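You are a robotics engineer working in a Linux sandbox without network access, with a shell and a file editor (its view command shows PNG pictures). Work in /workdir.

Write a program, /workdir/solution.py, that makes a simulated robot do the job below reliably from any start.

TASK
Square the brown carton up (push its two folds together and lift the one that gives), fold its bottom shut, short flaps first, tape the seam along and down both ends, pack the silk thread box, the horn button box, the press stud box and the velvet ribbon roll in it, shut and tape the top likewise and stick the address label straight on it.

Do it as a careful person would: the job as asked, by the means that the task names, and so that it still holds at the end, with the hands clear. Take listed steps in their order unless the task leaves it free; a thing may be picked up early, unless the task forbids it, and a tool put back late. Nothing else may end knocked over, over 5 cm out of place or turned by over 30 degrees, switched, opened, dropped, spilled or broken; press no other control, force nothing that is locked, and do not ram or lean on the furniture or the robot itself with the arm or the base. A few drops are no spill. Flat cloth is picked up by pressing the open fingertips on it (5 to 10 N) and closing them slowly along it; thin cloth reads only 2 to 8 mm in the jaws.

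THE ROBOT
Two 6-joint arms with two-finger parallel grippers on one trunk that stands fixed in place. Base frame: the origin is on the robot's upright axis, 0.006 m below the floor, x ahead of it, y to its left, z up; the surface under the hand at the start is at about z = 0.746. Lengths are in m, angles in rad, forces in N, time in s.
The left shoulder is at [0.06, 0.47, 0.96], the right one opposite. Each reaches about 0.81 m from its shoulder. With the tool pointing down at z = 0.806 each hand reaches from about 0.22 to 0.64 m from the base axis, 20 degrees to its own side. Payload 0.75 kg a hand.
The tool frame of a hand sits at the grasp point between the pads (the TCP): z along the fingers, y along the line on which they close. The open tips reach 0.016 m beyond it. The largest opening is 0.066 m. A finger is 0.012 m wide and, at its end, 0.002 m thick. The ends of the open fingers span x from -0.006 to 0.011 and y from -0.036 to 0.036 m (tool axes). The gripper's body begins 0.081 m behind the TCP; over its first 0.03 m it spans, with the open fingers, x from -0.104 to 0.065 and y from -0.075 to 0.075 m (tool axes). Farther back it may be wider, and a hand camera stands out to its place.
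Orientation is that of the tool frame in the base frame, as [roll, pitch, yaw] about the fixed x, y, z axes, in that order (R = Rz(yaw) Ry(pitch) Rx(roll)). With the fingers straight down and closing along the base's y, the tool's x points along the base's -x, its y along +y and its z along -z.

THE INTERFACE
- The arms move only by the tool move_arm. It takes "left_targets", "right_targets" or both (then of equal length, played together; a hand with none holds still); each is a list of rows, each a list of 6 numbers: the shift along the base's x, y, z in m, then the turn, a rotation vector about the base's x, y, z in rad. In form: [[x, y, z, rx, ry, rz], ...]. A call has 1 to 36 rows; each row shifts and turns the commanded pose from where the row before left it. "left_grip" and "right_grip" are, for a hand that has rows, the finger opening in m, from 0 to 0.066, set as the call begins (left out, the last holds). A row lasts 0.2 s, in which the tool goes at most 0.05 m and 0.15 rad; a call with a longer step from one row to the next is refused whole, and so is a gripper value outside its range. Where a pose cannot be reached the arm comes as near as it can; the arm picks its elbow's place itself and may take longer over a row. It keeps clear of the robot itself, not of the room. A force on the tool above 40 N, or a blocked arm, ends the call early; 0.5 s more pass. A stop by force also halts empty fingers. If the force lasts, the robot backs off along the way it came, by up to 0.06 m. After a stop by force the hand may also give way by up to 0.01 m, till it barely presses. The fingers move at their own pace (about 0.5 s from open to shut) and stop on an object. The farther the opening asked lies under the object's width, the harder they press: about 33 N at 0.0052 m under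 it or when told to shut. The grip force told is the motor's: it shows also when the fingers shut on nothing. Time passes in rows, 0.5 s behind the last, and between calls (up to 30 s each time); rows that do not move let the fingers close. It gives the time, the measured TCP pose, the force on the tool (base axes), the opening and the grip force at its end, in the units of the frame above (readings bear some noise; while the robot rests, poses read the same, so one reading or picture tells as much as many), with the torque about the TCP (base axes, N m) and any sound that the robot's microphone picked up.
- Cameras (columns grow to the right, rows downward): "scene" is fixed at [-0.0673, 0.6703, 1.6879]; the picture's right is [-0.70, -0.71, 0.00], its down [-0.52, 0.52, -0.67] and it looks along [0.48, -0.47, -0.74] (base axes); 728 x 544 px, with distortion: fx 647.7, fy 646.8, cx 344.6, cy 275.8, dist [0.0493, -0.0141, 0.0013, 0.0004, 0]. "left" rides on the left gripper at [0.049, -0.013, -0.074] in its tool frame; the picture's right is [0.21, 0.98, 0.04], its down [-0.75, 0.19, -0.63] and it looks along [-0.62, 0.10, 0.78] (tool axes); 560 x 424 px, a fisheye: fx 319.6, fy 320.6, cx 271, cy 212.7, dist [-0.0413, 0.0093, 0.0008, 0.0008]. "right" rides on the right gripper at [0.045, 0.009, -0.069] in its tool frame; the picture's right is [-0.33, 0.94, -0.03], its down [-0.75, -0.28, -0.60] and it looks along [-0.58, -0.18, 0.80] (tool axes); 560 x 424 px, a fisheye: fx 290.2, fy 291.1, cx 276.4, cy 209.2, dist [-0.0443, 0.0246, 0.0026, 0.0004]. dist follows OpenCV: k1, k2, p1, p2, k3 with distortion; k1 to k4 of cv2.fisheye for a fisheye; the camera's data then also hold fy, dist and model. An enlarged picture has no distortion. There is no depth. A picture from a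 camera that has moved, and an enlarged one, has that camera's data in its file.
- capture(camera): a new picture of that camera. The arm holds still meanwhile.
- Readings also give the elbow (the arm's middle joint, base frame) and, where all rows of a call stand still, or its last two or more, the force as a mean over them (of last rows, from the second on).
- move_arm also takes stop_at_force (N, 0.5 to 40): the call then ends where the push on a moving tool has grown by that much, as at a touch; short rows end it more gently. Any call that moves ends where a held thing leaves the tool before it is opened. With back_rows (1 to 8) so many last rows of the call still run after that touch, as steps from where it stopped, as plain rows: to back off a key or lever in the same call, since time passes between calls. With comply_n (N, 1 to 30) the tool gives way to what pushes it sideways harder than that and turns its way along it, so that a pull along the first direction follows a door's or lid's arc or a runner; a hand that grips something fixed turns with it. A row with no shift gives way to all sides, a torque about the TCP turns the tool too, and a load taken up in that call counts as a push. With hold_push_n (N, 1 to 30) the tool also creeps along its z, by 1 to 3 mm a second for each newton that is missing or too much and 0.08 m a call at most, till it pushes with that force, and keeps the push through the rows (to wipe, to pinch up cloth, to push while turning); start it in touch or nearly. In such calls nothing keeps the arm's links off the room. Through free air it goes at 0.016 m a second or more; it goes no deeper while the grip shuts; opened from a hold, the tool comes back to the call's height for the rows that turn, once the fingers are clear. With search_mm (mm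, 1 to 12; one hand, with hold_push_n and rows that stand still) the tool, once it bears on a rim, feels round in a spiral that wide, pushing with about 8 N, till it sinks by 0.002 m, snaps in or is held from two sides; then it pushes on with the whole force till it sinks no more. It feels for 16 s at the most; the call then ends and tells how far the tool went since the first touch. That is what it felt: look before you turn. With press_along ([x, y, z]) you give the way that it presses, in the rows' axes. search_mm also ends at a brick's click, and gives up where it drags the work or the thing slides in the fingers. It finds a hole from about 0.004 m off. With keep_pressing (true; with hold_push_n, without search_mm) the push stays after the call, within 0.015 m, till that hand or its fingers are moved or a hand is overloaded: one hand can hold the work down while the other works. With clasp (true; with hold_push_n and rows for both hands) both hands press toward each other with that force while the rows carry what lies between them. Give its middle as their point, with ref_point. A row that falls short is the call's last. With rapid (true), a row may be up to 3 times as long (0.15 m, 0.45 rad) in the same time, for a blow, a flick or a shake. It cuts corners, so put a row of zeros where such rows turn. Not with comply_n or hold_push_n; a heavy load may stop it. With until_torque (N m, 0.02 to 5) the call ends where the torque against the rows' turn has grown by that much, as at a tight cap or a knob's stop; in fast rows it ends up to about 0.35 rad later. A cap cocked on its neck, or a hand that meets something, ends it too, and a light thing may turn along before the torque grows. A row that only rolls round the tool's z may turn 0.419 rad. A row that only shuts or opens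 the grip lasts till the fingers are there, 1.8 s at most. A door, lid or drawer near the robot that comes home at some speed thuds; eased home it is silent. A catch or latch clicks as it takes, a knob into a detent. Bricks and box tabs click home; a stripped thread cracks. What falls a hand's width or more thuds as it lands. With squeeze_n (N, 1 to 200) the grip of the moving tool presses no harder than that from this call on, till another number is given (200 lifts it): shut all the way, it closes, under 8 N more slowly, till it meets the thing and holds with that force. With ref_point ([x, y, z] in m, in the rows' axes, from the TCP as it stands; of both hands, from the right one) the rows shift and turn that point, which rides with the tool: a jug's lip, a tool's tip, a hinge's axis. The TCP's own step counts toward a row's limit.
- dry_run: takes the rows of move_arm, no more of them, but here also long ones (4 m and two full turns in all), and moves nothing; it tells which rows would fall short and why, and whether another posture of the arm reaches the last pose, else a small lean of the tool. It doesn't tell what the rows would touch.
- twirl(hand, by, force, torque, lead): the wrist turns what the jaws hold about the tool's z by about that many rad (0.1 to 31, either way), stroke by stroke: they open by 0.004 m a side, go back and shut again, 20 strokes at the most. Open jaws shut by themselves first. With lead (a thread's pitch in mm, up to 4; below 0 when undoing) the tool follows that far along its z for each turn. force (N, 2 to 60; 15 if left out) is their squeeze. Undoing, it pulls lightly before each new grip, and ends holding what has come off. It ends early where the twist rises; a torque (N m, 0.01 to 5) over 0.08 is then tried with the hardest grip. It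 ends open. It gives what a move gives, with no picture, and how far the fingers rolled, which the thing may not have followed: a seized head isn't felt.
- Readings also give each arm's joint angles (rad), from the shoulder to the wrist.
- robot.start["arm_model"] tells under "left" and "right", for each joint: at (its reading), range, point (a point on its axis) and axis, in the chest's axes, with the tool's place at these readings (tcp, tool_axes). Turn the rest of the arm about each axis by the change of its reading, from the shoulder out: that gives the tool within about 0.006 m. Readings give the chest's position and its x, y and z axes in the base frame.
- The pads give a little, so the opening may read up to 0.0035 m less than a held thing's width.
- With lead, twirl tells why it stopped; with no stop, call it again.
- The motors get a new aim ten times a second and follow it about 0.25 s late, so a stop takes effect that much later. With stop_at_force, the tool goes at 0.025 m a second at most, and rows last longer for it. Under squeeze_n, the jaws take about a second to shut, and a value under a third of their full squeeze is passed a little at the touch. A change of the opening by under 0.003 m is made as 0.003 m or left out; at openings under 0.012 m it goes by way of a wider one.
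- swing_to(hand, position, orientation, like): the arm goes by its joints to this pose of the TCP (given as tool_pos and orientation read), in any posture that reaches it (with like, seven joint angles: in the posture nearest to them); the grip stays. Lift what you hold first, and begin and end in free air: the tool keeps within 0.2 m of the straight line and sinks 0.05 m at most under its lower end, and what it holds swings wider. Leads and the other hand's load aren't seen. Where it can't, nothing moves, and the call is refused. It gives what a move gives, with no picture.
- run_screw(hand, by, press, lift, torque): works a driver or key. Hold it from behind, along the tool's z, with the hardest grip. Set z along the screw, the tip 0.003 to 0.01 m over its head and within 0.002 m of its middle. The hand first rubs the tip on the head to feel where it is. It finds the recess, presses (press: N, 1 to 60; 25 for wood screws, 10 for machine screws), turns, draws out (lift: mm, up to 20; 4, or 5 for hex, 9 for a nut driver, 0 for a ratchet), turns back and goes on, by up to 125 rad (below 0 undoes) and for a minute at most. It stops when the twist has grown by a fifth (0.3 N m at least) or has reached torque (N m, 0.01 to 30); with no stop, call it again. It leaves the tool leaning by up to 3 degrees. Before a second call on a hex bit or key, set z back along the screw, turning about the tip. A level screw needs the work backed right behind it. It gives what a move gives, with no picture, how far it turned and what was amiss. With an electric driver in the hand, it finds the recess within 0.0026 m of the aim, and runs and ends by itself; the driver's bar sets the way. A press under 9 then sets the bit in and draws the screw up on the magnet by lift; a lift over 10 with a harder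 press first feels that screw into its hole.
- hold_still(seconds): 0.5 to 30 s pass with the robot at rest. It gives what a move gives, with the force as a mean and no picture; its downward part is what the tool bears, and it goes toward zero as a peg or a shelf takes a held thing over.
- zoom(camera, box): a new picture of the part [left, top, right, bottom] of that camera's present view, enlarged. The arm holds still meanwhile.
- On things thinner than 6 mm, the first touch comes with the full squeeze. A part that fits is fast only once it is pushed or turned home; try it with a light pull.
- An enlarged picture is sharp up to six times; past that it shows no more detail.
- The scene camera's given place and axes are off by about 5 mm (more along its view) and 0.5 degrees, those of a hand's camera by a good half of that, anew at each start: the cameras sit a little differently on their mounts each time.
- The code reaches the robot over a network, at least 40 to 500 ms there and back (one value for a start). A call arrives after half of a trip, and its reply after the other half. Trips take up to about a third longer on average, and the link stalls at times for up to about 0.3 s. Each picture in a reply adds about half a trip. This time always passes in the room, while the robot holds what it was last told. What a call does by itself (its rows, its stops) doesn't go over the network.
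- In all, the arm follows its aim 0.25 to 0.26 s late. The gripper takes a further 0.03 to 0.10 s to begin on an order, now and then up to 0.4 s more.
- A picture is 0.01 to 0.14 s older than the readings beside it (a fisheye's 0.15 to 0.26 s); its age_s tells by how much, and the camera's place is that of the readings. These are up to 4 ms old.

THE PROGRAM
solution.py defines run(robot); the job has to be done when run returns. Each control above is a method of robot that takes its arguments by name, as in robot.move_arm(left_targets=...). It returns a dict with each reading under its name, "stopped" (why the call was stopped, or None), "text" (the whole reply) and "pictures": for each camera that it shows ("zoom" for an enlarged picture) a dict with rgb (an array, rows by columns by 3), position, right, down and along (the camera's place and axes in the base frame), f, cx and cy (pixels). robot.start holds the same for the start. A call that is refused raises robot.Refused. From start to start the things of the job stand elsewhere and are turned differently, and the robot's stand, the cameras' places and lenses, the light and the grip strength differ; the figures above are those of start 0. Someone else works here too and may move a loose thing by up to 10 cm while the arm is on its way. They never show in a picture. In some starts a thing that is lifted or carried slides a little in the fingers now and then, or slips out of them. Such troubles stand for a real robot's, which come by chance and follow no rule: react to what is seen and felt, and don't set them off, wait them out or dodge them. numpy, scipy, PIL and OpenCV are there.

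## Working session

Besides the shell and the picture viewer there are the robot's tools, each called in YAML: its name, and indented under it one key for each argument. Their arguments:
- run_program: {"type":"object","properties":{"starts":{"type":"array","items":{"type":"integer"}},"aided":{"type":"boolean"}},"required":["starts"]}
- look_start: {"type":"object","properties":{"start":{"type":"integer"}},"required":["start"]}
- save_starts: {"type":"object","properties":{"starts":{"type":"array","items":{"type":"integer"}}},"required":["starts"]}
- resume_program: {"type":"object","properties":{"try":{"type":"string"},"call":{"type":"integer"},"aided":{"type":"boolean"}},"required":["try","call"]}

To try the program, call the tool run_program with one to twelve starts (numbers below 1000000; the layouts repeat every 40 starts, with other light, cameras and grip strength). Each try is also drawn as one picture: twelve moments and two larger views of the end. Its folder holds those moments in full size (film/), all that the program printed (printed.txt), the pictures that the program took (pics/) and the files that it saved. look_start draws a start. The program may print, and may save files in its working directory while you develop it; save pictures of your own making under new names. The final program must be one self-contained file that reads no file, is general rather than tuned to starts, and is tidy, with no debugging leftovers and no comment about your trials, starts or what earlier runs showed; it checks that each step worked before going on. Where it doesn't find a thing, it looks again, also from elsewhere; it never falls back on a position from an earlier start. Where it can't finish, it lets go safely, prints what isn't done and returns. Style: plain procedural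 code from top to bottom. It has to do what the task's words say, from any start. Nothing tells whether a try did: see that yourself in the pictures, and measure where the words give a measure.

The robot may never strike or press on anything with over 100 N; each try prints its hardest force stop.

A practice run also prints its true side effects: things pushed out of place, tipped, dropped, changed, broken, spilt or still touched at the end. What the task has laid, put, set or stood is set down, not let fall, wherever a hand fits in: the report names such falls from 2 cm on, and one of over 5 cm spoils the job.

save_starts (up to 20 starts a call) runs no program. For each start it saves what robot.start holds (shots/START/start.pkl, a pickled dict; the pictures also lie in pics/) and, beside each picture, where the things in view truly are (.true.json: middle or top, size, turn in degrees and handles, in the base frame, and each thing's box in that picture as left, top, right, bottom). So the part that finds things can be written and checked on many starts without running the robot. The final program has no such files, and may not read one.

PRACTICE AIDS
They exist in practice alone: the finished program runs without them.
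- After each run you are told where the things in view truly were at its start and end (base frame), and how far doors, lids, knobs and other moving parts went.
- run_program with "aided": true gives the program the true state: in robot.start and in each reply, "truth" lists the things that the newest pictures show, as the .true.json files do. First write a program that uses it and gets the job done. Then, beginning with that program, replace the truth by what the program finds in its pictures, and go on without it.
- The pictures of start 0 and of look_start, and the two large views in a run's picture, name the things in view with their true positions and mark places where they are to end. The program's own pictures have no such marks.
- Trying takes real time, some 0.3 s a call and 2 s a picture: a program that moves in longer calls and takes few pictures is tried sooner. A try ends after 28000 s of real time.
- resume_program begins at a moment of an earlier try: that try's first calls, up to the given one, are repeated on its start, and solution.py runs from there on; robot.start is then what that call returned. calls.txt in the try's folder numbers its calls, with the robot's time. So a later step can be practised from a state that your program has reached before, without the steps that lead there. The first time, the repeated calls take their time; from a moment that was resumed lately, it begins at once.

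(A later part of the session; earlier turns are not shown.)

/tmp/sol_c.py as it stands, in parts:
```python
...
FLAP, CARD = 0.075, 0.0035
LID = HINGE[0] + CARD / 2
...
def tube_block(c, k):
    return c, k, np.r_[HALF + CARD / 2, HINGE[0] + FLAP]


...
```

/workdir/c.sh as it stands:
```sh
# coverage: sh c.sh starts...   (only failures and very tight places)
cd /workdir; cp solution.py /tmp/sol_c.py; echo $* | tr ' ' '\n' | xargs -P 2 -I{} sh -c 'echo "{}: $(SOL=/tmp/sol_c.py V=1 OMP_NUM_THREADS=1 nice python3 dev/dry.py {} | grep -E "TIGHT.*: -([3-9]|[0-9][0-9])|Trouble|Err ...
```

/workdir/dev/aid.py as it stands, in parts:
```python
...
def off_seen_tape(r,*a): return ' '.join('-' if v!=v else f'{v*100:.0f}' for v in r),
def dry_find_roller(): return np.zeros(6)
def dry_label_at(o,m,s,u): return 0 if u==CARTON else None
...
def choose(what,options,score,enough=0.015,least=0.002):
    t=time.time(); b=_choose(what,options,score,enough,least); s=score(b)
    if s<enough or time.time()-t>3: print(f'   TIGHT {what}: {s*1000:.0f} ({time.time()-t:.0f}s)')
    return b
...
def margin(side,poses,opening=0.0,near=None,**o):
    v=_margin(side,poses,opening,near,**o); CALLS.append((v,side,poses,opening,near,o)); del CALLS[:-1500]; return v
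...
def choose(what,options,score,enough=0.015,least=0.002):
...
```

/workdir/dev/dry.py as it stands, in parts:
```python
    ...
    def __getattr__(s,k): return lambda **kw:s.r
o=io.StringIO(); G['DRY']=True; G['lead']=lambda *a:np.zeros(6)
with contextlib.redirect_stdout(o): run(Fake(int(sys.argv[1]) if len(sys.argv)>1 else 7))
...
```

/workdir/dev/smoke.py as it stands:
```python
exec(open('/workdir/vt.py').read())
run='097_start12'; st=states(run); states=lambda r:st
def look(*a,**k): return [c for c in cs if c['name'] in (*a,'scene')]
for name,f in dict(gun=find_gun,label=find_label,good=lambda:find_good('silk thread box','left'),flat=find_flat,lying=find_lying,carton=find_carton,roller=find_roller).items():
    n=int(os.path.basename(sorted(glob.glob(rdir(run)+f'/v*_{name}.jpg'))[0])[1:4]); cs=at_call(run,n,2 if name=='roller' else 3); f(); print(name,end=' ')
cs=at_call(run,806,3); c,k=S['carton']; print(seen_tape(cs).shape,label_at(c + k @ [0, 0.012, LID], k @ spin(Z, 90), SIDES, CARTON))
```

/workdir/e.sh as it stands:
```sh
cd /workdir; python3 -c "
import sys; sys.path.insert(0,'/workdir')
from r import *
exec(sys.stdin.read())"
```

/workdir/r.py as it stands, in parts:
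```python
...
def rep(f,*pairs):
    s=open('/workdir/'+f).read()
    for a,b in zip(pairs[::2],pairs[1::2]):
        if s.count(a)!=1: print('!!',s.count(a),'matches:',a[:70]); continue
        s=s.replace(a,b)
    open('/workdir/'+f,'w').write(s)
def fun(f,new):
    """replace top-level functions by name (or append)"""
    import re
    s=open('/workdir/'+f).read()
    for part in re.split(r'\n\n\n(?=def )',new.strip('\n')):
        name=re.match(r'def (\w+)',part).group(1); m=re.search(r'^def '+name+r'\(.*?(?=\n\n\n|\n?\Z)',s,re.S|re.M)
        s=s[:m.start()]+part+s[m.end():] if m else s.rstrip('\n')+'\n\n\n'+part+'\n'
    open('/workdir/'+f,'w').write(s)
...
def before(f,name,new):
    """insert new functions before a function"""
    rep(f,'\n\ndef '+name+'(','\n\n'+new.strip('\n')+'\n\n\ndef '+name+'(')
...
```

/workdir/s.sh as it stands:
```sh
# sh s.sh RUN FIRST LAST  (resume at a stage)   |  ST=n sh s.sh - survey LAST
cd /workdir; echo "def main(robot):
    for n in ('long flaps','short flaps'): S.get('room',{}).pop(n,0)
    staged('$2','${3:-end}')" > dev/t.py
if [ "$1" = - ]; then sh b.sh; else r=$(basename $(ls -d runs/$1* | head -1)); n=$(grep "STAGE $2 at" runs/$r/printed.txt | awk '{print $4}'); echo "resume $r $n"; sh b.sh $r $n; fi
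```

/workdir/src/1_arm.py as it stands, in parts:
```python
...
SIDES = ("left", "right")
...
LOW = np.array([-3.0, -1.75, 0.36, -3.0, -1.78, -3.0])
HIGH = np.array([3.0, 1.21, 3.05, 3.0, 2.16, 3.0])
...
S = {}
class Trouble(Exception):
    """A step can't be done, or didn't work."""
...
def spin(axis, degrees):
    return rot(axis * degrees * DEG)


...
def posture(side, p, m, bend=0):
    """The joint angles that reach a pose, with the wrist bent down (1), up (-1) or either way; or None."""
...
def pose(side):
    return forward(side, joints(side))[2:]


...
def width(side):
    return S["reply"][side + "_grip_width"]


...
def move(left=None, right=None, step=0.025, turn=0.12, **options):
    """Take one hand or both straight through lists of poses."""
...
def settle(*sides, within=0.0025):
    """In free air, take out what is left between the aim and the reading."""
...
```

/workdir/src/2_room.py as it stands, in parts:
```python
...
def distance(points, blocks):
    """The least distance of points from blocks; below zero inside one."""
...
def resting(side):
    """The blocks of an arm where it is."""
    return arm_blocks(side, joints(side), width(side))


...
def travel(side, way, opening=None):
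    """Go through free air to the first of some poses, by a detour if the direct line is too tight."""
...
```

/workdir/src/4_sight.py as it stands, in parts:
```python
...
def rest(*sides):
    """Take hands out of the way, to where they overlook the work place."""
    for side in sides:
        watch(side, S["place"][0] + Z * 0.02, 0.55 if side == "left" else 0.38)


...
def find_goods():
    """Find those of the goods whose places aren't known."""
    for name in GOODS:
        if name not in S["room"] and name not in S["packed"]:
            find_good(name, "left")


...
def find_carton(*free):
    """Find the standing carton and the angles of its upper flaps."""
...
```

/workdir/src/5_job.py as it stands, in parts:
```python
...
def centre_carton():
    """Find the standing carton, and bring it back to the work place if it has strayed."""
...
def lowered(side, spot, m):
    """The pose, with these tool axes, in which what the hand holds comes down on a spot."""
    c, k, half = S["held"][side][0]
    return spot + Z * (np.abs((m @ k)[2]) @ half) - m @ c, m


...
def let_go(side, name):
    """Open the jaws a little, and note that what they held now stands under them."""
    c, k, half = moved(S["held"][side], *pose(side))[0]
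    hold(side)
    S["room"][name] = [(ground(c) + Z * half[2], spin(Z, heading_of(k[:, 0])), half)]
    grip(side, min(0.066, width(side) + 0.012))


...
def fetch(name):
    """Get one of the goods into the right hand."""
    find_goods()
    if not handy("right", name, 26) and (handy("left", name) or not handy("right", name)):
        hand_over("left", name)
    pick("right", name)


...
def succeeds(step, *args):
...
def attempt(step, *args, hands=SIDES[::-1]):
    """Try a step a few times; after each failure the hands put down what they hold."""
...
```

```bash
cd /workdir && cat r.py | head -40; sh e.sh <<'EOF'
before(J,'pack','''
def packing_way(name, across, along):
    """The right hand's poses down into a quarter of the carton, leaning toward the middle."""
    c, k = S["carton"]

    def way(y, m):
        p, m = lowered("right", c + k @ [across * 0.035, along * y, 2 * CARD - LID], m)
        return [(p - k[:, 1] * along * back + Z * up, m) for back, up in ((0.015, 0.19), (0.015, 0.09), (0.005, 0.05), (0, 0.015), (0, 0))]

    ways = (way(y, k @ spin(Y, -across * bank) @ spin(X, along * pitch) @ spin(Z, turn) @ S["held"]["right"][0][1].T)
            for y, pitch, bank, turn in product((0.044, 0.04), (10, 5, 15, 0, 20, -8, -16), (15, 12, 18, 21), (90, -90)))
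    return choose(f"pack the {name}", ways, lambda poses: margin("right", poses, width("right") + 0.008, touch=("board",)), 0.01, -0.004)
''')
fun(J,'''
def pack(name, *quarter):
    """Set one of the goods down on the carton's floor, unless it is in there."""
    find_goods()
    rest("right")
    find_carton("right")
    if distance(S["room"][name][0][0][None], [tube_block(*S["carton"])]) > -0.01:
        if np.linalg.norm((S["carton"][0] - S["place"][0])[:2]) > 0.04:
            centre_carton()
        fetch(name)
        travel("right", packing_way(name, *quarter))
        find_carton()
        way = packing_way(name, *quarter)
        travel("right", way)
        move(right=way[1:3], step=0.02)
        settle("right")
        move(right=way[3:], step=0.008)
        if pose("right")[0][2] < way[-1][0][2] + 0.012:
            let_go("right", name)
        move(right=way[3::-1], step=0.015)
        if S["load"]["right"]:
            raise Trouble(f"the {name} doesn't get down to the carton's floor")
    del S["room"][name]
    S["packed"].append(name)
''')
rep(J,'''    """Get one of the goods into the right hand."""
    find_goods()
''','''    """Get one of the goods into the right hand."""
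''','''    except (Trouble, S["robot"].Refused) as trouble:
        print("Trouble:", trouble)''','''    except Exception as trouble:
        print("Trouble:", trouble if isinstance(trouble, Trouble) else repr(trouble))''',
'''        if not attempt(*step):
            print("Not done:"''','''        if not attempt(*step):
            for side in SIDES[::-1] if "place" in S else ():
                succeeds(rest, side)
            print("Not done:"''')
EOF
sed -i 's/^def dry_find_roller(): return np.zeros(6)/def dry_find_roller():\n    v=np.r_[0,0,0,0,float(os.environ.get("SW",0))*DEG,0]; note_gun(*gun_in_jaws(v)); return v/' dev/aid.py
ST=12 sh s.sh - survey end; time (SW=-17 sh c.sh 1 6 3 5 13 17)
```

```text
import sys
def rep(f,*pairs):
    s=open('/workdir/'+f).read()
    for a,b in zip(pairs[::2],pairs[1::2]):
        if s.count(a)!=1: print('!!',s.count(a),'matches:',a[:70]); continue
        s=s.replace(a,b)
    open('/workdir/'+f,'w').write(s)
def fun(f,new):
    """replace top-level functions by name (or append)"""
    import re
    s=open('/workdir/'+f).read()
    for part in re.split(r'\n\n\n(?=def )',new.strip('\n')):
        name=re.match(r'def (\w+)',part).group(1); m=re.search(r'^def '+name+r'\(.*?(?=\n\n\n|\n?\Z)',s,re.S|re.M)
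        s=s[:m.start()]+part+s[m.end():] if m else s.rstrip('\n')+'\n\n\n'+part+'\n'
    open('/workdir/'+f,'w').write(s)
J='src/5_job.py'
A,R,T,V='src/1_arm.py','src/2_room.py','src/3_things.py','src/4_sight.py'
def before(f,name,new):
    """insert new functions before a function"""
    rep(f,'\n\ndef '+name+'(','\n\n'+new.strip('\n')+'\n\n\ndef '+name+'(')
def drop(f,*names):
    import re
    s=open('/workdir/'+f).read()
    for name in names: s=re.sub(r'^def '+name+r'\(.*?(\n\n\n|\Z)','',s,1,re.S|re.M)
    open('/workdir/'+f,'w').write(s.rstrip('\n')+'\n')
END 401 1104
1: [seal1] DRAG gun [30,-1,0] 16; 
3: [seal1] tape the seam; 
5: [square] the left hand can't reach [0.409 0.086 0.809]; 
6: [horn] move the right hand: -5; [velvet] move the right hand: -8; 
13: 
17: [seal1] tape the seam; 
real	1m27.507s
user	2m43.704s
sys	0m0.326s
```

```bash
cd /workdir && cat w.sh; (SW=-17 sh w.sh 3 | tail -8; SW=-17 sh w.sh 17 | tail -8) & (V=1 python3 dev/dry.py 5 | tail -22 | cut -c1-160); wait
```

```text
cd /workdir; W=1 V=1 python3 dev/dry.py $1 | grep -E 'WHY|TIGHT|Trouble|Error|STAGE|File' | grep -vE ' in (run|main|staged|job|choose)' | sed -E 's/ +/ /g' | tail -${2:-12} | cut -c1-260
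STAGE square at 4
   TIGHT reach the left fold: 8 (0s)
5 L[403 115 835] e[0 0 0] 0d F[0 0 0] g3.0   heard:  
6 R[ 505 -291 835] e[0 0 0] 0d F[-1 -1 1] g3.0   heard:  
7 L[408 92 765] e[0 0 0] 0d F[0 0 0] g3.0 R[ 505 -291 765] e[0 0 0] 0d F[-1 -1 1] g3.0   heard:  
8 L[408 92 740] e[0 0 0] 0d F[0 0 0] g3.0 R[ 505 -291 744] e[0 0 0] 0d F[-1 -1 1] g3.0   heard:  
9 L[408 92 737] e[0 0 0] 0d F[0 0 0] g3.0 R[ 504 -287 748] e[0 0 0] 0d F[-1 -1 1] g3.0   heard:  
10 L[410 80 737] e[0 0 0] 0d F[0 0 0] g3.0 R[ 502 -279 748] e[0 0 0] 0d F[-1 -1 1] g3.0   heard:  
11 L[410 80 737] e[0 0 0] 0d F[0 0 0] g3.0 R[ 498 -259 818] e[0 0 0] 0d F[-1 -1 1] g3.0   heard:  
12 L[410 80 788] e[0 0 0] 0d F[0 0 0] g3.0 R[ 489 -216 861] e[0 0 0] 0d F[-1 -1 1] g3.0   heard:  
13 L[410 80 929] e[0 0 0] 0d F[0 0 0] g3.0 R[455 -58 884] e[0 0 0] 0d F[-1 -1 1] g3.0   heard:  
Traceback (most recent call last):
  File "/workdir/solution.py", line 2354, in run
  File "/workdir/solution.py", line 2542, in main
  File "/workdir/solution.py", line 2489, in staged
  File "/workdir/solution.py", line 2144, in erect
  File "/workdir/solution.py", line 1497, in square_up
  File "/workdir/solution.py", line 1476, in push
  File "/workdir/solution.py", line 217, in move
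Trouble: the left hand can't reach [0.409 0.086 0.809]

END 14 34
 WHY r z[ 0.21 0.32 -0.93] (0.1,1.2,0.2) robot:8 robot:9 robot:10 robot:9 robot:11 near flap:9 near flap:9 near flap:9 robot:9
 TIGHT push the right flap: 15 (1s)
 WHY r z[ 0.77 -0.13 -0.63] (-0.9,1.8,0.4) far617 . . . (-0.7,1.7,0.4)
 WHY r z[ 0.79 -0.17 -0.59] far606 far623 . . . (-0.7,1.7,0.4)
 WHY r z[ 0.8 -0.2 -0.56] far611 far627 . . . (-0.7,1.7,0.4)
 File "/workdir/solution.py", line 2187, in seal
 File "/workdir/solution.py", line 1871, in tape
Trouble: there is no room to tape the seam
 WHY r z[ 0.2 0.32 -0.93] (0.1,1.2,0.2) robot:8 robot:9 robot:10 robot:9 robot:11 near flap:9 near flap:9 near flap:9 robot:9
 TIGHT push the right flap: 15 (1s)
 WHY r z[ 0.77 -0.12 -0.63] q2=0.41:5 far620 . . . (-0.7,1.7,0.4)
 WHY r z[ 0.79 -0.16 -0.59] far609 far627 . . . (-0.7,1.7,0.4)
 WHY r z[ 0.8 -0.18 -0.56] far614 far631 . . . (-0.7,1.7,0.4)
 File "/workdir/solution.py", line 2187, in seal
 File "/workdir/solution.py", line 1871, in tape
Trouble: there is no room to tape the seam
```

```bash
cd /workdir && sed -n 322,331p src/5_job.py; sh e.sh <<'EOF'
rep(J,'tip = spin(k[:, 1], 45 * part)','tip = spin(k[:, 1], 66 * part)')
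EOF
cat > /tmp/a.py <<'EOF'
import sys; sys.argv=['x','5']
src=open('/workdir/dev/dry.py').read().replace("o=io.StringIO();","""_np=G['next_posture']; L=[]
def npo(side,p,m,last):
    q=_np(side,p,m,last)
    if side=='left': L.append((p,last,q,m))
    return q
G['next_posture']=npo
o=io.StringIO();""")
exec(src)
for p,l,q,m in L[-9:]: print(p.round(3),l.round(2),m[:,2].round(2))
G['LOW']=LOW-9; G['HIGH']=HIGH+9; print(G['posture']('left',p,m,1))
EOF
python3 /tmp/a.py | tail -11
```

```text
    find_flat()
    if np.linalg.norm(S["flat"][0] - o) > 0.008 or np.linalg.norm(aim("right")[0] - right) > 0.1:
        raise Trouble("the flat carton has been moved")
    move([(left + Z * 0.02, left_axes)], [(right + Z * 0.02, right_axes)])
    move([(left - Z * 0.005, left_axes)], [(right - Z * 0.001, right_axes)], step=0.004)
    left[2], floor = pose("left")[0][2] - 0.003, pose("right")[0][2]
    line = unit((left - right) * [1, 1, 0])
    lean = rotvec(away[1] @ left_axes.T)

    def span():
END 14 34
[0.405 0.103 0.86 ] [-0.8   0.29  1.98 -0.1   0.22  0.12] [ 0.41 -0.46 -0.79]
[0.406 0.101 0.854] [-0.81  0.3   1.99 -0.1   0.19  0.12] [ 0.42 -0.47 -0.78]
[0.406 0.099 0.848] [-0.81  0.32  1.99 -0.11  0.16  0.13] [ 0.42 -0.47 -0.77]
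[0.407 0.097 0.842] [-0.81  0.34  2.   -0.13  0.13  0.14] [ 0.43 -0.48 -0.77]
[0.407 0.095 0.836] [-0.82  0.36  2.   -0.15  0.09  0.16] [ 0.43 -0.48 -0.76]
[0.408 0.093 0.829] [-0.82  0.37  2.   -0.19  0.06  0.21] [ 0.44 -0.49 -0.76]
[0.408 0.091 0.822] [-0.82  0.39  2.   -0.32  0.03  0.33] [ 0.44 -0.49 -0.75]
[0.409 0.088 0.816] [-0.82  0.42  2.   -1.48  0.01  1.49] [ 0.45 -0.5  -0.74]
[0.409 0.086 0.809] [-0.83  0.44  2.   -2.92  0.03  2.93] [ 0.45 -0.5  -0.74]
[-0.8306  0.4583  2.0036 -3.0619  0.061   3.0673]
```

```bash
cd /workdir && sh e.sh <<'EOF'
fun(A,'''
def next_posture(side, p, m, last):
    """The joint angles for a pose that the arm comes to from others without a jump, or None.
    Where the wrist is all but straight, it goes on with the lesser twist."""
    found = []
    for bend in (np.sign(last[4]), -np.sign(last[4])):
        q = posture(side, p, m, bend)
        if q is not None and (np.abs(q - last).max() < 1.6 or abs(q[4]) + abs(last[4]) < 0.3 and np.abs(q - last).max() < 3):
            found.append(q)
            if abs(q[4]) + abs(last[4]) > 0.1:
                break
    return min(found, key=lambda q: abs(q[3]), default=None)
''')
rep(J,'''lambda poses: margin("right", poses[6:], 0.022, beside=resting("left")))''','''lambda poses: margin("right", poses[6:], 0.022, beside=resting("left")))''')
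EOF
ST=5 sh s.sh - survey end; time (SW=-4 sh c.sh $(seq 0 19))
```

```text
END 386 1046
0: 
1: [seal1] DRAG gun [30,-1,0] 16; 
2: 
3: 
4: 
5: 
6: [horn] move the right hand: -5; [velvet] move the right hand: -8; 
7: 
8: 
9: 
10: 
11: 
12: [seal1] DRAG gun [15,-30,0] 16; [tidy] DRAG gun [-15,30,0] -16; 
13: 
14: [press] move the right hand: -5; 
15: 
16: 
17: 
18: 
19: 
real	7m0.325s
user	13m25.563s
sys	0m1.369s
```

```bash
cd /workdir && python3 dev/smoke.py 2>&1 | tail -15; head -c 200 solution.py; cat dev/t.py
```

```text
gun label good flat lying carton roller (17,) 0.01581221324861088
RESUME=' '.split(); DRY=False
import math
from contextlib import suppress
from itertools import groupby, product

import cv2
import numpy as np
from scipy import ndimage
from scipy.linalg import blockdef main(robot):
    for n in ('long flaps','short flaps'): S.get('room',{}).pop(n,0)
    staged('survey','end')
```

run_program:
  starts: [1,2,4,6,3,5,7,8]
  aided: true

```text
start 1: the program ran to its end; ended at 1799 s after 756 calls; force stops 0; side effects: none; picture: runs/100_start1/film.png
truly, at the start (base frame, m): brown carton middle [0.439, -0.085, 0.747], turned -101.0 degrees; silk thread box middle [0.356, 0.124, 0.76], turned -93.0 degrees; brown carton inside top [0.395, -0.076, 0.823], turned -101.0 degrees; horn button box middle [0.359, 0.227, 0.759], turned 81.0 degrees; press stud box middle [0.465, 0.207, 0.757], turned -19.0 degrees; velvet ribbon roll middle [0.439, 0.065, 0.758], turned -178.0 degrees; address label middle [0.556, 0.121, 0.82], turned -101.0 degrees; brown carton front bottom flap middle [0.352, -0.067, 0.747], turned to 0.0 degrees (shut 90.0, open 0.0); brown carton left bottom flap middle [0.361, -0.039, 0.753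], turned to 0.0 degrees (shut 90.0, open 0.0); brown carton back bottom flap middle [0.322, -0.214, 0.756], turned to 0.0 degrees (shut 90.0, open 0.0); brown carton left wall middle [0.445, -0.055, 0.753], turned to 2.0 degrees (shut 90.0, open 0.0); black project board middle [0.419, -0.157, 0.739], turned -101.0 degrees; brown carton back wall middle [0.409, -0.232, 0.756], turned to 178.0 degrees (shut 90.0, open 0.0); brown carton right bottom flap middle [0.32, -0.245, 0.749], turned to -0.0 degrees (shut 90.0, open 0.0); brown carton right wall middle [0.403, -0.262, 0.749], turned to 2.0 degrees (shut 90.0, open 0.0); brown carton left top flap middle [0.528, -0.072, 0.753], turned to 0.0 degrees (shut 90.0, open 0.0)
truly, at the end (base frame, m): brown carton middle [0.468, -0.124, 0.797], turned -50.0 degrees; address label middle [0.399, -0.159, 0.85], turned -140.0 degrees; brown carton back top flap middle [0.38, -0.198, 0.848], turned to 90.2 degrees (shut 90.0, open 0.0); brown carton back wall middle [0.351, -0.223, 0.797], turned to 90.2 degrees (shut 90.0, open 0.0); brown carton left top flap middle [0.365, -0.121, 0.844], turned to 90.0 degrees (shut 90.0, open 0.0); brown carton right top flap middle [0.454, -0.226, 0.844], turned to 90.0 degrees (shut 90.0, open 0.0); brown carton front top flap middle [0.439, -0.148, 0.848], turned to 90.3 degrees (shut 90.0, open 0.0); brown carton left wall middle [0.341, -0.092, 0.797], turned to 89.8 degrees (shut 90.0, open 0.0); red tape gun middle [0.366, -0.47, 0.774], turned -1.0 degrees; brown carton right wall middle [0.478, -0.255, 0.797], turned to 89.8 degrees (shut 90.0, open 0.0); brown carton back bottom flap middle [0.38, -0.198, 0.747], turned to 90.0 degrees (shut 90.0, open 0.0); black project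 board middle [0.419, -0.157, 0.739], turned -101.0 degrees
truly, parts that move: brown carton front bottom flap turns from 90 (shut) to 0 (open) degrees: 0 at the start, 0 to 90.3 on the way, 90 at the end; brown carton left bottom flap turns from 90 (shut) to 0 (open) degrees: 0 at the start, 0 to 141.1 on the way, 89.7 at the end; brown carton back bottom flap turns from 90 (shut) to 0 (open) degrees: 0 at the start, -1.7 to 90.3 on the way, 90 at the end; brown carton left wall turns from 90 (shut) to 0 (open) degrees: 2 at the start, 2 to 135 on the way, 89.8 at the end; brown carton back wall turns from 90 (shut) to 0 (open) degrees: 178 at the start, 45 to 178 on the way, 90.2 at the end; brown carton right bottom flap turns from 90 (shut) to 0 (open) degrees: -0 at the start, -0 to 105.5 on the way, 89.7 at the end; brown carton right wall turns from 90 (shut) to 0 (open) degrees: 2 at the start, 2 to 135 on the way, 89.8 at the end; brown carton left top flap turns from 90 (shut) to 0 (open) degrees: 0 at the start, -49.4 to 142.7 on the way, 90 at the end

start 2: the program ran to its end; ended at 1569 s after 709 calls; force stops 0; side effects: none; picture: runs/100_start2/film.png
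truly, at the start (base frame, m): brown carton middle [0.424, -0.089, 0.758], turned -90.0 degrees; silk thread box middle [0.288, 0.1, 0.772], turned 90.0 degrees; brown carton inside top [0.38, -0.089, 0.835], turned -90.0 degrees; horn button box middle [0.346, 0.249, 0.771], turned 147.0 degrees; press stud box middle [0.48, 0.257, 0.769], turned -102.0 degrees; velvet ribbon roll middle [0.377, 0.079, 0.77], turned 155.0 degrees; address label middle [0.498, 0.136, 0.832], turned -90.0 degrees; brown carton left bottom flap middle [0.339, -0.059, 0.765], turned to 0.0 degrees (shut 90.0, open 0.0); brown carton front bottom flap middle [0.336, -0.089, 0.758], turned to 0.0 degrees (shut 90.0, open 0.0); brown carton left wall middle [0.424, -0.059, 0.765], turned to 2.0 degrees (shut 90.0, open 0.0); brown carton back bottom flap middle [0.336, -0.239, 0.768], turned to 0.0 degrees (shut 90.0, open 0.0); black project board middle [0.42, -0.164, 0.751], turned -90.0 degrees; brown carton back wall middle [0.425, -0.239, 0.768], turned to 178.0 degrees (shut 90.0, open 0.0); brown carton right bottom flap middle [0.34, -0.269, 0.761], turned to -0.0 degrees (shut 90.0, open 0.0); brown carton left top flap middle [0.509, -0.058, 0.765], turned to 0.0 degrees (shut 90.0, open 0.0); brown carton front top flap middle [0.513, -0.088, 0.758], turned to 0.0 degrees (shut 90.0, open 0.0)
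truly, at the end (base frame, m): brown carton middle [0.475, -0.133, 0.809], turned -58.0 degrees; address label middle [0.398, -0.155, 0.862], turned -149.0 degrees; brown carton back top flap middle [0.376, -0.194, 0.86], turned to 90.3 degrees (shut 90.0, open 0.0); brown carton back wall middle [0.344, -0.214, 0.809], turned to 90.2 degrees (shut 90.0, open 0.0); brown carton right top flap middle [0.445, -0.232, 0.856], turned to 90.0 degrees (shut 90.0, open 0.0); brown carton left top flap middle [0.373, -0.115, 0.856], turned to 90.0 degrees (shut 90.0, open 0.0); brown carton front top flap middle [0.442, -0.153, 0.86], turned to 90.3 degrees (shut 90.0, open 0.0); brown carton right wall middle [0.465, -0.264, 0.809], turned to 89.8 degrees (shut 90.0, open 0.0); brown carton left wall middle [0.353, -0.082, 0.809], turned to 89.8 degrees (shut 90.0, open 0.0); red tape gun middle [0.431, -0.487, 0.786], turned 13.0 degrees; black project board middle [0.42, -0.164, 0.751], turned -90.0 degrees
truly, parts that move: brown carton left bottom flap turns from 90 (shut) to 0 (open) degrees: 0 at the start, 0 to 141.4 on the way, 89.7 at the end; brown carton front bottom flap turns from 90 (shut) to 0 (open) degrees: 0 at the start, -1.5 to 90.3 on the way, 90 at the end; brown carton left wall turns from 90 (shut) to 0 (open) degrees: 2 at the start, 2 to 135 on the way, 89.8 at the end; brown carton back bottom flap turns from 90 (shut) to 0 (open) degrees: 0 at the start, -2 to 90.3 on the way, 90 at the end; brown carton back wall turns from 90 (shut) to 0 (open) degrees: 178 at the start, 45 to 178 on the way, 90.2 at the end; brown carton right bottom flap turns from 90 (shut) to 0 (open) degrees: -0 at the start, -0 to 103.8 on the way, 89.7 at the end;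 brown carton left top flap turns from 90 (shut) to 0 (open) degrees: 0 at the start, -47.9 to 139.8 on the way, 90 at the end; brown carton front top flap turns from 90 (shut) to 0 (open) degrees: 0 at the start, -54.2 to 90.3 on the way, 90.3 at the end

start 4: the program ran to its end; ended at 1172 s after 572 calls; force stops 0; side effects: none; picture: runs/100_start4/film.png
truly, at the start (base frame, m): brown carton middle [0.495, -0.209, 0.759], turned -95.0 degrees; silk thread box middle [0.375, -0.003, 0.772], turned -9.0 degrees; brown carton inside top [0.45, -0.205, 0.836], turned -95.0 degrees; horn button box middle [0.398, 0.114, 0.771], turned -73.0 degrees; press stud box middle [0.547, 0.12, 0.769], turned 72.0 degrees; velvet ribbon roll middle [0.492, -0.016, 0.771], turned -97.0 degrees; address label middle [0.589, 0.009, 0.832], turned -95.0 degrees; brown carton left bottom flap middle [0.413, -0.172, 0.765], turned to 0.0 degrees (shut 90.0, open 0.0); brown carton front bottom flap middle [0.406, -0.201, 0.759], turned to 0.0 degrees (shut 90.0, open 0.0); label feeder middle [0.614, 0.007, 0.795], turned -95.0 degrees; brown carton back bottom flap middle [0.393, -0.351, 0.768], turned to 0.0 degrees (shut 90.0, open 0.0); brown carton left wall middle [0.497, -0.179, 0.765], turned to 2.0 degrees (shut 90.0, open 0.0); black project board middle [0.483, -0.283, 0.751], turned -95.0 degrees; brown carton right bottom flap middle [0.395, -0.381, 0.762], turned to -0.0 degrees (shut 90.0, open 0.0); brown carton back wall middle [0.482, -0.358, 0.768], turned to 178.0 degrees (shut 90.0, open 0.0); brown carton right wall middle [0.479, -0.388, 0.762], turned to 2.0 degrees (shut 90.0, open 0.0)
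truly, at the end (base frame, m): brown carton middle [0.462, -0.137, 0.81], turned -58.0 degrees; silk thread box middle [0.406, -0.123, 0.779], turned 122.0 degrees; brown carton inside top [0.397, -0.177, 0.765], turned -58.0 degrees; horn button box middle [0.339, -0.158, 0.778], turned 118.0 degrees; press stud box middle [0.391, -0.241, 0.776], turned -53.0 degrees; velvet ribbon roll middle [0.361, 0.061, 0.771], turned -71.0 degrees; address label middle [0.588, 0.009, 0.832], turned -95.0 degrees; brown carton left top flap middle [0.332, -0.074, 0.891], turned to -24.6 degrees (shut 90.0, open 0.0); brown carton left wall middle [0.341, -0.087, 0.81], turned to 89.1 degrees (shut 90.0, open 0.0); brown carton front top flap middle [0.479, -0.127, 0.893], turned to -30.6 degrees (shut 90.0, open 0.0); brown carton left bottom flap middle [0.362, -0.12, 0.763], turned to 89.7 degrees (shut 90.0, open 0.0); brown carton front bottom flap middle [0.43, -0.157, 0.759], turned to 90.1 degrees (shut 90.0, open 0.0); brown carton back top flap middle [0.314, -0.231, 0.891], turned to -35.8 degrees (shut 90.0, open 0.0); label feeder middle [0.614, 0.007, 0.795], turned -95.0 degrees; brown carton back wall middle [0.333, -0.22, 0.81], turned to 90.9 degrees (shut 90.0, open 0.0); brown carton back bottom flap middle [0.365, -0.2, 0.759], turned to 90.1 degrees (shut 90.0, open 0.0)
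truly, parts that move: brown carton left bottom flap turns from 90 (shut) to 0 (open) degrees: 0 at the start, -0.4 to 140.2 on the way, 89.7 at the end; brown carton front bottom flap turns from 90 (shut) to 0 (open) degrees: 0 at the start, -1.4 to 90.3 on the way, 90.1 at the end; brown carton back bottom flap turns from 90 (shut) to 0 (open) degrees: 0 at the start, -2.6 to 90.3 on the way, 90.1 at the end; brown carton left wall turns from 90 (shut) to 0 (open) degrees: 2 at the start, 2 to 135 on the way, 89.1 at the end; brown carton right bottom flap turns from 90 (shut) to 0 (open) degrees: -0 at the start, -0 to 103.5 on the way, 89.8 at the end; brown carton back wall turns from 90 (shut) to 0 (open) degrees: 178 at the start, 45 to 178 on the way, 90.9 at the end; brown carton right wall turns from 90 (shut) to 0 (open) degrees: 2 at the start, 2 to 135 on the way, 89.1 at the end; brown carton left top flap turns from 90 (shut) to 0 (open) degrees: 0 at the start, -46 to 0 on the way, -24.6 at the end

start 6: the program ran to its end; ended at 1536 s after 731 calls; force stops 0; side effects: none; picture: runs/100_start6/film.png
truly, at the start (base frame, m): silk thread box middle [0.401, 0.124, 0.778], turned -115.0 degrees; brown carton inside top [0.447, -0.066, 0.839], turned -102.0 degrees; horn button box middle [0.43, 0.28, 0.777], turned -110.0 degrees; press stud box middle [0.502, 0.178, 0.774], turned -136.0 degrees; velvet ribbon roll middle [0.483, 0.093, 0.776], turned 31.0 degrees; address label middle [0.612, 0.128, 0.836], turned -102.0 degrees; brown carton back bottom flap middle [0.371, -0.203, 0.772], turned to 0.0 degrees (shut 90.0, open 0.0); brown carton right bottom flap middle [0.369, -0.233, 0.765], turned to -0.0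 degrees (shut 90.0, open 0.0); brown carton front bottom flap middle [0.404, -0.056, 0.763], turned to 0.0 degrees (shut 90.0, open 0.0); brown carton left bottom flap middle [0.414, -0.028, 0.769], turned to 0.0 degrees (shut 90.0, open 0.0); brown carton back wall middle [0.458, -0.222, 0.772], turned to 178.0 degrees (shut 90.0, open 0.0); black project board middle [0.469, -0.148, 0.755], turned -102.0 degrees; brown carton right wall middle [0.451, -0.252, 0.765], turned to 2.0 degrees (shut 90.0, open 0.0); brown carton left wall middle [0.497, -0.046, 0.769], turned to 2.0 degrees (shut 90.0, open 0.0); brown carton back top flap middle [0.545, -0.241, 0.772], turned to 0.0 degrees (shut 90.0, open 0.0); brown carton right top flap middle [0.534, -0.27, 0.765], turned to -0.0 degrees (shut 90.0, open 0.0)
truly, at the end (base frame, m): brown carton middle [0.472, -0.121, 0.813], turned -54.0 degrees; address label middle [0.398, -0.152, 0.866], turned -144.0 degrees; brown carton back top flap middle [0.379, -0.19, 0.864], turned to 90.3 degrees (shut 90.0, open 0.0); brown carton back wall middle [0.348, -0.212, 0.813], turned to 90.2 degrees (shut 90.0, open 0.0); brown carton right top flap middle [0.45, -0.222, 0.86], turned to 90.0 degrees (shut 90.0, open 0.0); brown carton left top flap middle [0.369, -0.111, 0.86], turned to 90.0 degrees (shut 90.0, open 0.0); brown carton front top flap middle [0.441, -0.144, 0.864], turned to 90.3 degrees (shut 90.0, open 0.0); brown carton right wall middle [0.473, -0.253, 0.813], turned to 89.8 degrees (shut 90.0, open 0.0); brown carton left wall middle [0.347, -0.081, 0.813], turned to 89.8 degrees (shut 90.0, open 0.0); red tape gun middle [0.409, -0.461, 0.79], turned 6.0 degrees
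truly, parts that move: brown carton back bottom flap turns from 90 (shut) to 0 (open) degrees: 0 at the start, -1.7 to 90.3 on the way, 90 at the end; brown carton right bottom flap turns from 90 (shut) to 0 (open) degrees: -0 at the start, -0 to 105.9 on the way, 89.7 at the end; brown carton front bottom flap turns from 90 (shut) to 0 (open) degrees: 0 at the start, -0.8 to 90.3 on the way, 90 at the end; brown carton left bottom flap turns from 90 (shut) to 0 (open) degrees: 0 at the start, 0 to 138.5 on the way, 89.7 at the end; brown carton back wall turns from 90 (shut) to 0 (open) degrees: 178 at the start, 45 to 178 on the way, 90.2 at the end; brown carton right wall turns from 90 (shut) to 0 (open) degrees: 2 at the start, 2 to 135 on the way, 89.8 at the end; brown carton left wall turns from 90 (shut) to 0 (open) degrees: 2 at the start, 2 to 135 on the way, 89.8 at the end; brown carton back top flap turns from 90 (shut) to 0 (open) degrees: 0 at the start, -63.9 to 90.3 on the way, 90.3 at the end

start 3: the program ran to its end; ended at 1691 s after 775 calls; force stops 0; side effects: none; picture: runs/100_start3/film.png
truly, at the start (base frame, m): brown carton middle [0.525, -0.159, 0.76], turned -88.0 degrees; silk thread box middle [0.387, 0.015, 0.774], turned -145.0 degrees; brown carton inside top [0.48, -0.16, 0.837], turned -88.0 degrees; horn button box middle [0.391, 0.123, 0.773], turned 69.0 degrees; press stud box middle [0.481, 0.133, 0.771], turned -160.0 degrees; velvet ribbon roll middle [0.485, 0.036, 0.772], turned -160.0 degrees; address label middle [0.591, 0.069, 0.834], turned -88.0 degrees; brown carton left bottom flap middle [0.439, -0.132, 0.767], turned to 0.0 degrees (shut 90.0, open 0.0); brown carton front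 bottom flap middle [0.436, -0.162, 0.76], turned to 0.0 degrees (shut 90.0, open 0.0); brown carton back bottom flap middle [0.441, -0.312, 0.769], turned to 0.0 degrees (shut 90.0, open 0.0); brown carton left wall middle [0.524, -0.129, 0.767], turned to 2.0 degrees (shut 90.0, open 0.0); black project board middle [0.522, -0.234, 0.752], turned -88.0 degrees; brown carton back wall middle [0.53, -0.309, 0.769], turned to 178.0 degrees (shut 90.0, open 0.0); brown carton left top flap middle [0.608, -0.125, 0.767], turned to 0.0 degrees (shut 90.0, open 0.0); brown carton front top flap middle [0.613, -0.155, 0.76], turned to 0.0 degrees (shut 90.0, open 0.0); brown carton back top flap middle [0.619, -0.305, 0.769], turned to 0.0 degrees (shut 90.0, open 0.0)
truly, at the end (base frame, m): brown carton middle [0.495, -0.114, 0.811], turned -53.0 degrees; address label middle [0.419, -0.143, 0.863], turned -144.0 degrees; brown carton back top flap middle [0.401, -0.182, 0.861], turned to 90.3 degrees (shut 90.0, open 0.0); brown carton back wall middle [0.37, -0.205, 0.811], turned to 89.5 degrees (shut 90.0, open 0.0); brown carton right top flap middle [0.474, -0.214, 0.858], turned to 90.0 degrees (shut 90.0, open 0.0); brown carton left top flap middle [0.391, -0.104, 0.858], turned to 90.0 degrees (shut 90.0, open 0.0); brown carton front top flap middle [0.464, -0.137, 0.861], turned to 90.3 degrees (shut 90.0, open 0.0); brown carton right wall middle [0.496, -0.245, 0.811], turned to 90.5 degrees (shut 90.0, open 0.0); brown carton left wall middle [0.369, -0.074, 0.811], turned to 90.5 degrees (shut 90.0, open 0.0); black project board middle [0.522, -0.234, 0.752], turned -88.0 degrees
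truly, parts that move: brown carton left bottom flap turns from 90 (shut) to 0 (open) degrees: 0 at the start, 0 to 139.4 on the way, 89.7 at the end; brown carton front bottom flap turns from 90 (shut) to 0 (open) degrees: 0 at the start, -0.1 to 90.3 on the way, 90 at the end; brown carton back bottom flap turns from 90 (shut) to 0 (open) degrees: 0 at the start, -2.5 to 90.3 on the way, 90 at the end; brown carton left wall turns from 90 (shut) to 0 (open) degrees: 2 at the start, 2 to 135 on the way, 90.5 at the end; brown carton back wall turns from 90 (shut) to 0 (open) degrees: 178 at the start, 45 to 178 on the way, 89.5 at the end; brown carton left top flap turns from 90 (shut) to 0 (open) degrees: 0 at the start, -49.4 to 139.9 on the way, 90 at the end; brown carton front top flap turns from 90 (shut) to 0 (open) degrees: 0 at the start, -47.3 to 90.3 on the way, 90.3 at the end; brown carton back top flap turns from 90 (shut) to 0 (open) degrees: 0 at the start, -63.6 to 90.3 on the way, 90.3 at the end

start 5: the program ran to its end; ended at 410 s after 212 calls; force stops 0; side effects: none; picture: runs/100_start5/film.png
truly, at the start (base frame, m): brown carton middle [0.472, -0.018, 0.747], turned -78.0 degrees; silk thread box middle [0.278, 0.161, 0.761], turned 115.0 degrees; brown carton inside top [0.429, -0.028, 0.824], turned -78.0 degrees; horn button box middle [0.282, 0.283, 0.76], turned -42.0 degrees; press stud box middle [0.371, 0.286, 0.758], turned -38.0 degrees; velvet ribbon roll middle [0.381, 0.182, 0.76], turned -131.0 degrees; address label middle [0.5, 0.217, 0.82], turned -78.0 degrees; label feeder middle [0.525, 0.223, 0.783], turned -78.0 degrees; brown carton left bottom flap middle [0.383, -0.006, 0.753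], turned to 0.0 degrees (shut 90.0, open 0.0); brown carton front bottom flap middle [0.386, -0.037, 0.747], turned to 0.0 degrees (shut 90.0, open 0.0); brown carton left wall middle [0.466, 0.011, 0.753], turned to 2.0 degrees (shut 90.0, open 0.0); brown carton back bottom flap middle [0.416, -0.183, 0.756], turned to 0.0 degrees (shut 90.0, open 0.0); black project board middle [0.483, -0.093, 0.739], turned -78.0 degrees; brown carton right bottom flap middle [0.426, -0.212, 0.749], turned to -0.0 degrees (shut 90.0, open 0.0); brown carton back wall middle [0.503, -0.165, 0.756], turned to 178.0 degrees (shut 90.0, open 0.0); brown carton left top flap middle [0.549, 0.029, 0.753], turned to 0.0 degrees (shut 90.0, open 0.0)
truly, at the end (base frame, m): brown carton middle [0.448, -0.016, 0.747], turned -84.0 degrees; silk thread box middle [0.278, 0.16, 0.761], turned 115.0 degrees; horn button box middle [0.282, 0.283, 0.76], turned -42.0 degrees; press stud box middle [0.371, 0.286, 0.758], turned -38.0 degrees; velvet ribbon roll middle [0.381, 0.182, 0.76], turned -131.0 degrees; address label middle [0.5, 0.217, 0.82], turned -78.0 degrees; brown carton left bottom flap middle [0.352, 0.084, 0.824], turned to 0.0 degrees (shut 90.0, open 0.0); brown carton left wall middle [0.437, 0.093, 0.824], turned to 91.9 degrees (shut 90.0, open 0.0); brown carton back bottom flap middle [0.359, -0.02, 0.9], turned to 0.1 degrees (shut 90.0, open 0.0); brown carton back wall middle [0.448, -0.011, 0.9], turned to 88.1 degrees (shut 90.0, open 0.0); brown carton left top flap middle [0.521, 0.102, 0.824], turned to 0.0 degrees (shut 90.0, open 0.0); brown carton back top flap middle [0.536, -0.001, 0.9], turned to 0.1 degrees (shut 90.0, open 0.0); brown carton right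 bottom flap middle [0.375, -0.128, 0.824], turned to -0.1 degrees (shut 90.0, open 0.0); brown carton front bottom flap middle [0.36, -0.025, 0.747], turned to 1.0 degrees (shut 90.0, open 0.0); label feeder middle [0.525, 0.223, 0.783], turned -78.0 degrees; brown carton front top flap middle [0.537, -0.007, 0.747], turned to 0.0 degrees (shut 90.0, open 0.0)
truly, parts that move: brown carton left bottom flap turns from 90 (shut) to 0 (open) degrees: 0 at the start, 0 to 0 on the way, 0 at the end; brown carton front bottom flap turns from 90 (shut) to 0 (open) degrees: 0 at the start, 0 to 1 on the way, 1 at the end; brown carton left wall turns from 90 (shut) to 0 (open) degrees: 2 at the start, 2 to 135 on the way, 91.9 at the end; brown carton back bottom flap turns from 90 (shut) to 0 (open) degrees: 0 at the start, 0 to 0.1 on the way, 0.1 at the end; brown carton right bottom flap turns from 90 (shut) to 0 (open) degrees: -0 at the start, -0.1 to -0 on the way, -0.1 at the end; brown carton back wall turns from 90 (shut) to 0 (open) degrees: 178 at the start, 45 to 178 on the way, 88.1 at the end; brown carton left top flap turns from 90 (shut) to 0 (open) degrees: 0 at the start, 0 to 0 on the way, 0 at the end; brown carton front top flap turns from 90 (shut) to 0 (open) degrees: 0 at the start, 0 to 0 on the way, 0 at the end

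start 7: the program ran to its end; ended at 2187 s after 906 calls; force stops 0; side effects: none; picture: runs/100_start7/film.png
truly, at the start (base frame, m): brown carton middle [0.463, -0.104, 0.755], turned -96.0 degrees; silk thread box middle [0.341, 0.15, 0.769], turned -164.0 degrees; brown carton inside top [0.418, -0.099, 0.831], turned -96.0 degrees; horn button box middle [0.383, 0.252, 0.768], turned 92.0 degrees; press stud box middle [0.545, 0.231, 0.766], turned -151.0 degrees; velvet ribbon roll middle [0.431, 0.134, 0.768], turned 23.0 degrees; address label middle [0.559, 0.113, 0.828], turned -96.0 degrees; brown carton left bottom flap middle [0.381, -0.066, 0.761], turned to 0.0 degrees (shut 90.0, open 0.0); brown carton front bottom flap middle [0.374, -0.095, 0.755], turned to 0.0 degrees (shut 90.0, open 0.0); brown carton left wall middle [0.465, -0.074, 0.761], turned to 2.0 degrees (shut 90.0, open 0.0); brown carton back bottom flap middle [0.36, -0.244, 0.764], turned to 0.0 degrees (shut 90.0, open 0.0); black project board middle [0.45, -0.178, 0.747], turned -96.0 degrees; brown carton right bottom flap middle [0.361, -0.275, 0.757], turned to -0.0 degrees (shut 90.0, open 0.0); brown carton back wall middle [0.448, -0.253, 0.764], turned to 178.0 degrees (shut 90.0, open 0.0); brown carton right wall middle [0.445, -0.283, 0.757], turned to 2.0 degrees (shut 90.0, open 0.0); brown carton left top flap middle [0.55, -0.082, 0.761], turned to 0.0 degrees (shut 90.0, open 0.0)
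truly, at the end (base frame, m): brown carton middle [0.472, -0.117, 0.805], turned -54.0 degrees; address label middle [0.399, -0.144, 0.858], turned -144.0 degrees; brown carton back top flap middle [0.378, -0.184, 0.856], turned to 90.3 degrees (shut 90.0, open 0.0); brown carton back wall middle [0.347, -0.207, 0.805], turned to 89.7 degrees (shut 90.0, open 0.0); brown carton right top flap middle [0.45, -0.217, 0.852], turned to 90.0 degrees (shut 90.0, open 0.0); brown carton left top flap middle [0.369, -0.107, 0.852], turned to 90.0 degrees (shut 90.0, open 0.0); brown carton front top flap middle [0.441, -0.14, 0.856], turned to 90.3 degrees (shut 90.0, open 0.0); brown carton right wall middle [0.472, -0.249, 0.805], turned to 90.3 degrees (shut 90.0, open 0.0); brown carton left wall middle [0.346, -0.076, 0.805], turned to 90.3 degrees (shut 90.0, open 0.0); brown carton back bottom flap middle [0.378, -0.184, 0.755], turned to 90.0 degrees (shut 90.0, open 0.0); red tape gun middle [0.429, -0.498, 0.782], turned 6.0 degrees; black project board middle [0.45, -0.177, 0.747], turned -95.0 degrees
truly, parts that move: brown carton left bottom flap turns from 90 (shut) to 0 (open) degrees: 0 at the start, 0 to 140.9 on the way, 89.7 at the end; brown carton front bottom flap turns from 90 (shut) to 0 (open) degrees: 0 at the start, -1.5 to 90.3 on the way, 90 at the end; brown carton left wall turns from 90 (shut) to 0 (open) degrees: 2 at the start, 2 to 135 on the way, 90.3 at the end; brown carton back bottom flap turns from 90 (shut) to 0 (open) degrees: 0 at the start, -2.1 to 90.3 on the way, 90 at the end; brown carton right bottom flap turns from 90 (shut) to 0 (open) degrees: -0 at the start, -0 to 104.1 on the way, 89.7 at the end; brown carton back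 wall turns from 90 (shut) to 0 (open) degrees: 178 at the start, 45 to 178 on the way, 89.7 at the end; brown carton right wall turns from 90 (shut) to 0 (open) degrees: 2 at the start, 2 to 135 on the way, 90.3 at the end; brown carton left top flap turns from 90 (shut) to 0 (open) degrees: 0 at the start, -46 to 140.9 on the way, 90 at the end

start 8: the program ran to its end; ended at 665 s after 324 calls; force stops 0; side effects: none; picture: runs/100_start8/film.png
truly, at the start (base frame, m): brown carton middle [0.48, -0.12, 0.761], turned -76.0 degrees; silk thread box middle [0.327, 0.023, 0.775], turned 99.0 degrees; brown carton inside top [0.437, -0.131, 0.838], turned -76.0 degrees; horn button box middle [0.332, 0.153, 0.774], turned 88.0 degrees; press stud box middle [0.424, 0.152, 0.772], turned 61.0 degrees; velvet ribbon roll middle [0.431, 0.022, 0.772], turned 29.0 degrees; address label middle [0.527, 0.11, 0.834], turned -83.0 degrees; brown carton front bottom flap middle [0.394, -0.142, 0.761], turned to 0.0 degrees (shut 90.0, open 0.0); brown carton left bottom flap middle [0.391, -0.111, 0.768], turned to 0.0 degrees (shut 90.0, open 0.0); brown carton back bottom flap middle [0.43, -0.287, 0.77], turned to 0.0 degrees (shut 90.0, open 0.0); black project board middle [0.485, -0.198, 0.753], turned -83.0 degrees; brown carton left wall middle [0.473, -0.091, 0.768], turned to 2.0 degrees (shut 90.0, open 0.0); brown carton right bottom flap middle [0.441, -0.315, 0.764], turned to -0.0 degrees (shut 90.0, open 0.0); brown carton back wall middle [0.516, -0.266, 0.77], turned to 178.0 degrees (shut 90.0, open 0.0); brown carton right wall middle [0.523, -0.295, 0.764], turned to 2.0 degrees (shut 90.0, open 0.0); label feeder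 middle [0.553, 0.113, 0.797], turned -83.0 degrees
truly, at the end (base frame, m): brown carton middle [0.335, -0.217, 0.886], turned -53.0 degrees; silk thread box middle [0.319, 0.035, 0.775], turned 101.0 degrees; brown carton inside top [0.396, -0.171, 0.93], turned -53.0 degrees; horn button box middle [0.333, 0.153, 0.774], turned 88.0 degrees; press stud box middle [0.424, 0.152, 0.772], turned 61.0 degrees; velvet ribbon roll middle [0.285, 0.272, 0.76], turned 29.0 degrees; address label middle [0.527, 0.11, 0.834], turned -83.0 degrees; brown carton front bottom flap middle [0.336, -0.216, 0.975], turned to 1.1 degrees (shut 90.0, open 0.0); brown carton right bottom flap middle [0.459, -0.255, 0.971], turned to 1.3 degrees (shut 90.0, open 0.0); brown carton left bottom flap middle [0.351, -0.109, 0.954], turned to 56.5 degrees (shut 90.0, open 0.0); brown carton back bottom flap middle [0.456, -0.123, 0.975], turned to 1.1 degrees (shut 90.0, open 0.0); brown carton right wall middle [0.46, -0.255, 0.886], turned to 90.8 degrees (shut 90.0, open 0.0); brown carton left wall middle [0.332, -0.084, 0.886], turned to 90.8 degrees (shut 90.0, open 0.0); brown carton front top flap middle [0.335, -0.217, 0.797], turned to 0.4 degrees (shut 90.0, open 0.0); brown carton back wall middle [0.457, -0.123, 0.886], turned to 89.2 degrees (shut 90.0, open 0.0); brown carton right top flap middle [0.46, -0.255, 0.801], turned to 0.0 degrees (shut 90.0, open 0.0)
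truly, parts that move: brown carton front bottom flap turns from 90 (shut) to 0 (open) degrees: 0 at the start, 0 to 1.8 on the way, 1.1 at the end; brown carton left bottom flap turns from 90 (shut) to 0 (open) degrees: 0 at the start, 0 to 96.4 on the way, 56.5 at the end; brown carton back bottom flap turns from 90 (shut) to 0 (open) degrees: 0 at the start, -1.7 to 1.2 on the way, 1.1 at the end; brown carton left wall turns from 90 (shut) to 0 (open) degrees: 2 at the start, 2 to 135 on the way, 90.8 at the end; brown carton right bottom flap turns from 90 (shut) to 0 (open) degrees: -0 at the start, -0 to 1.4 on the way, 1.3 at the end; brown carton back wall turns from 90 (shut) to 0 (open) degrees: 178 at the start, 45 to 178 on the way, 89.2 at the end; brown carton right wall turns from 90 (shut) to 0 (open) degrees: 2 at the start, 2 to 135 on the way, 90.8 at the end; brown carton left top flap turns from 90 (shut) to 0 (open) degrees: 0 at the start, 0 to 1.4 on the way, 1.4 at the end
```

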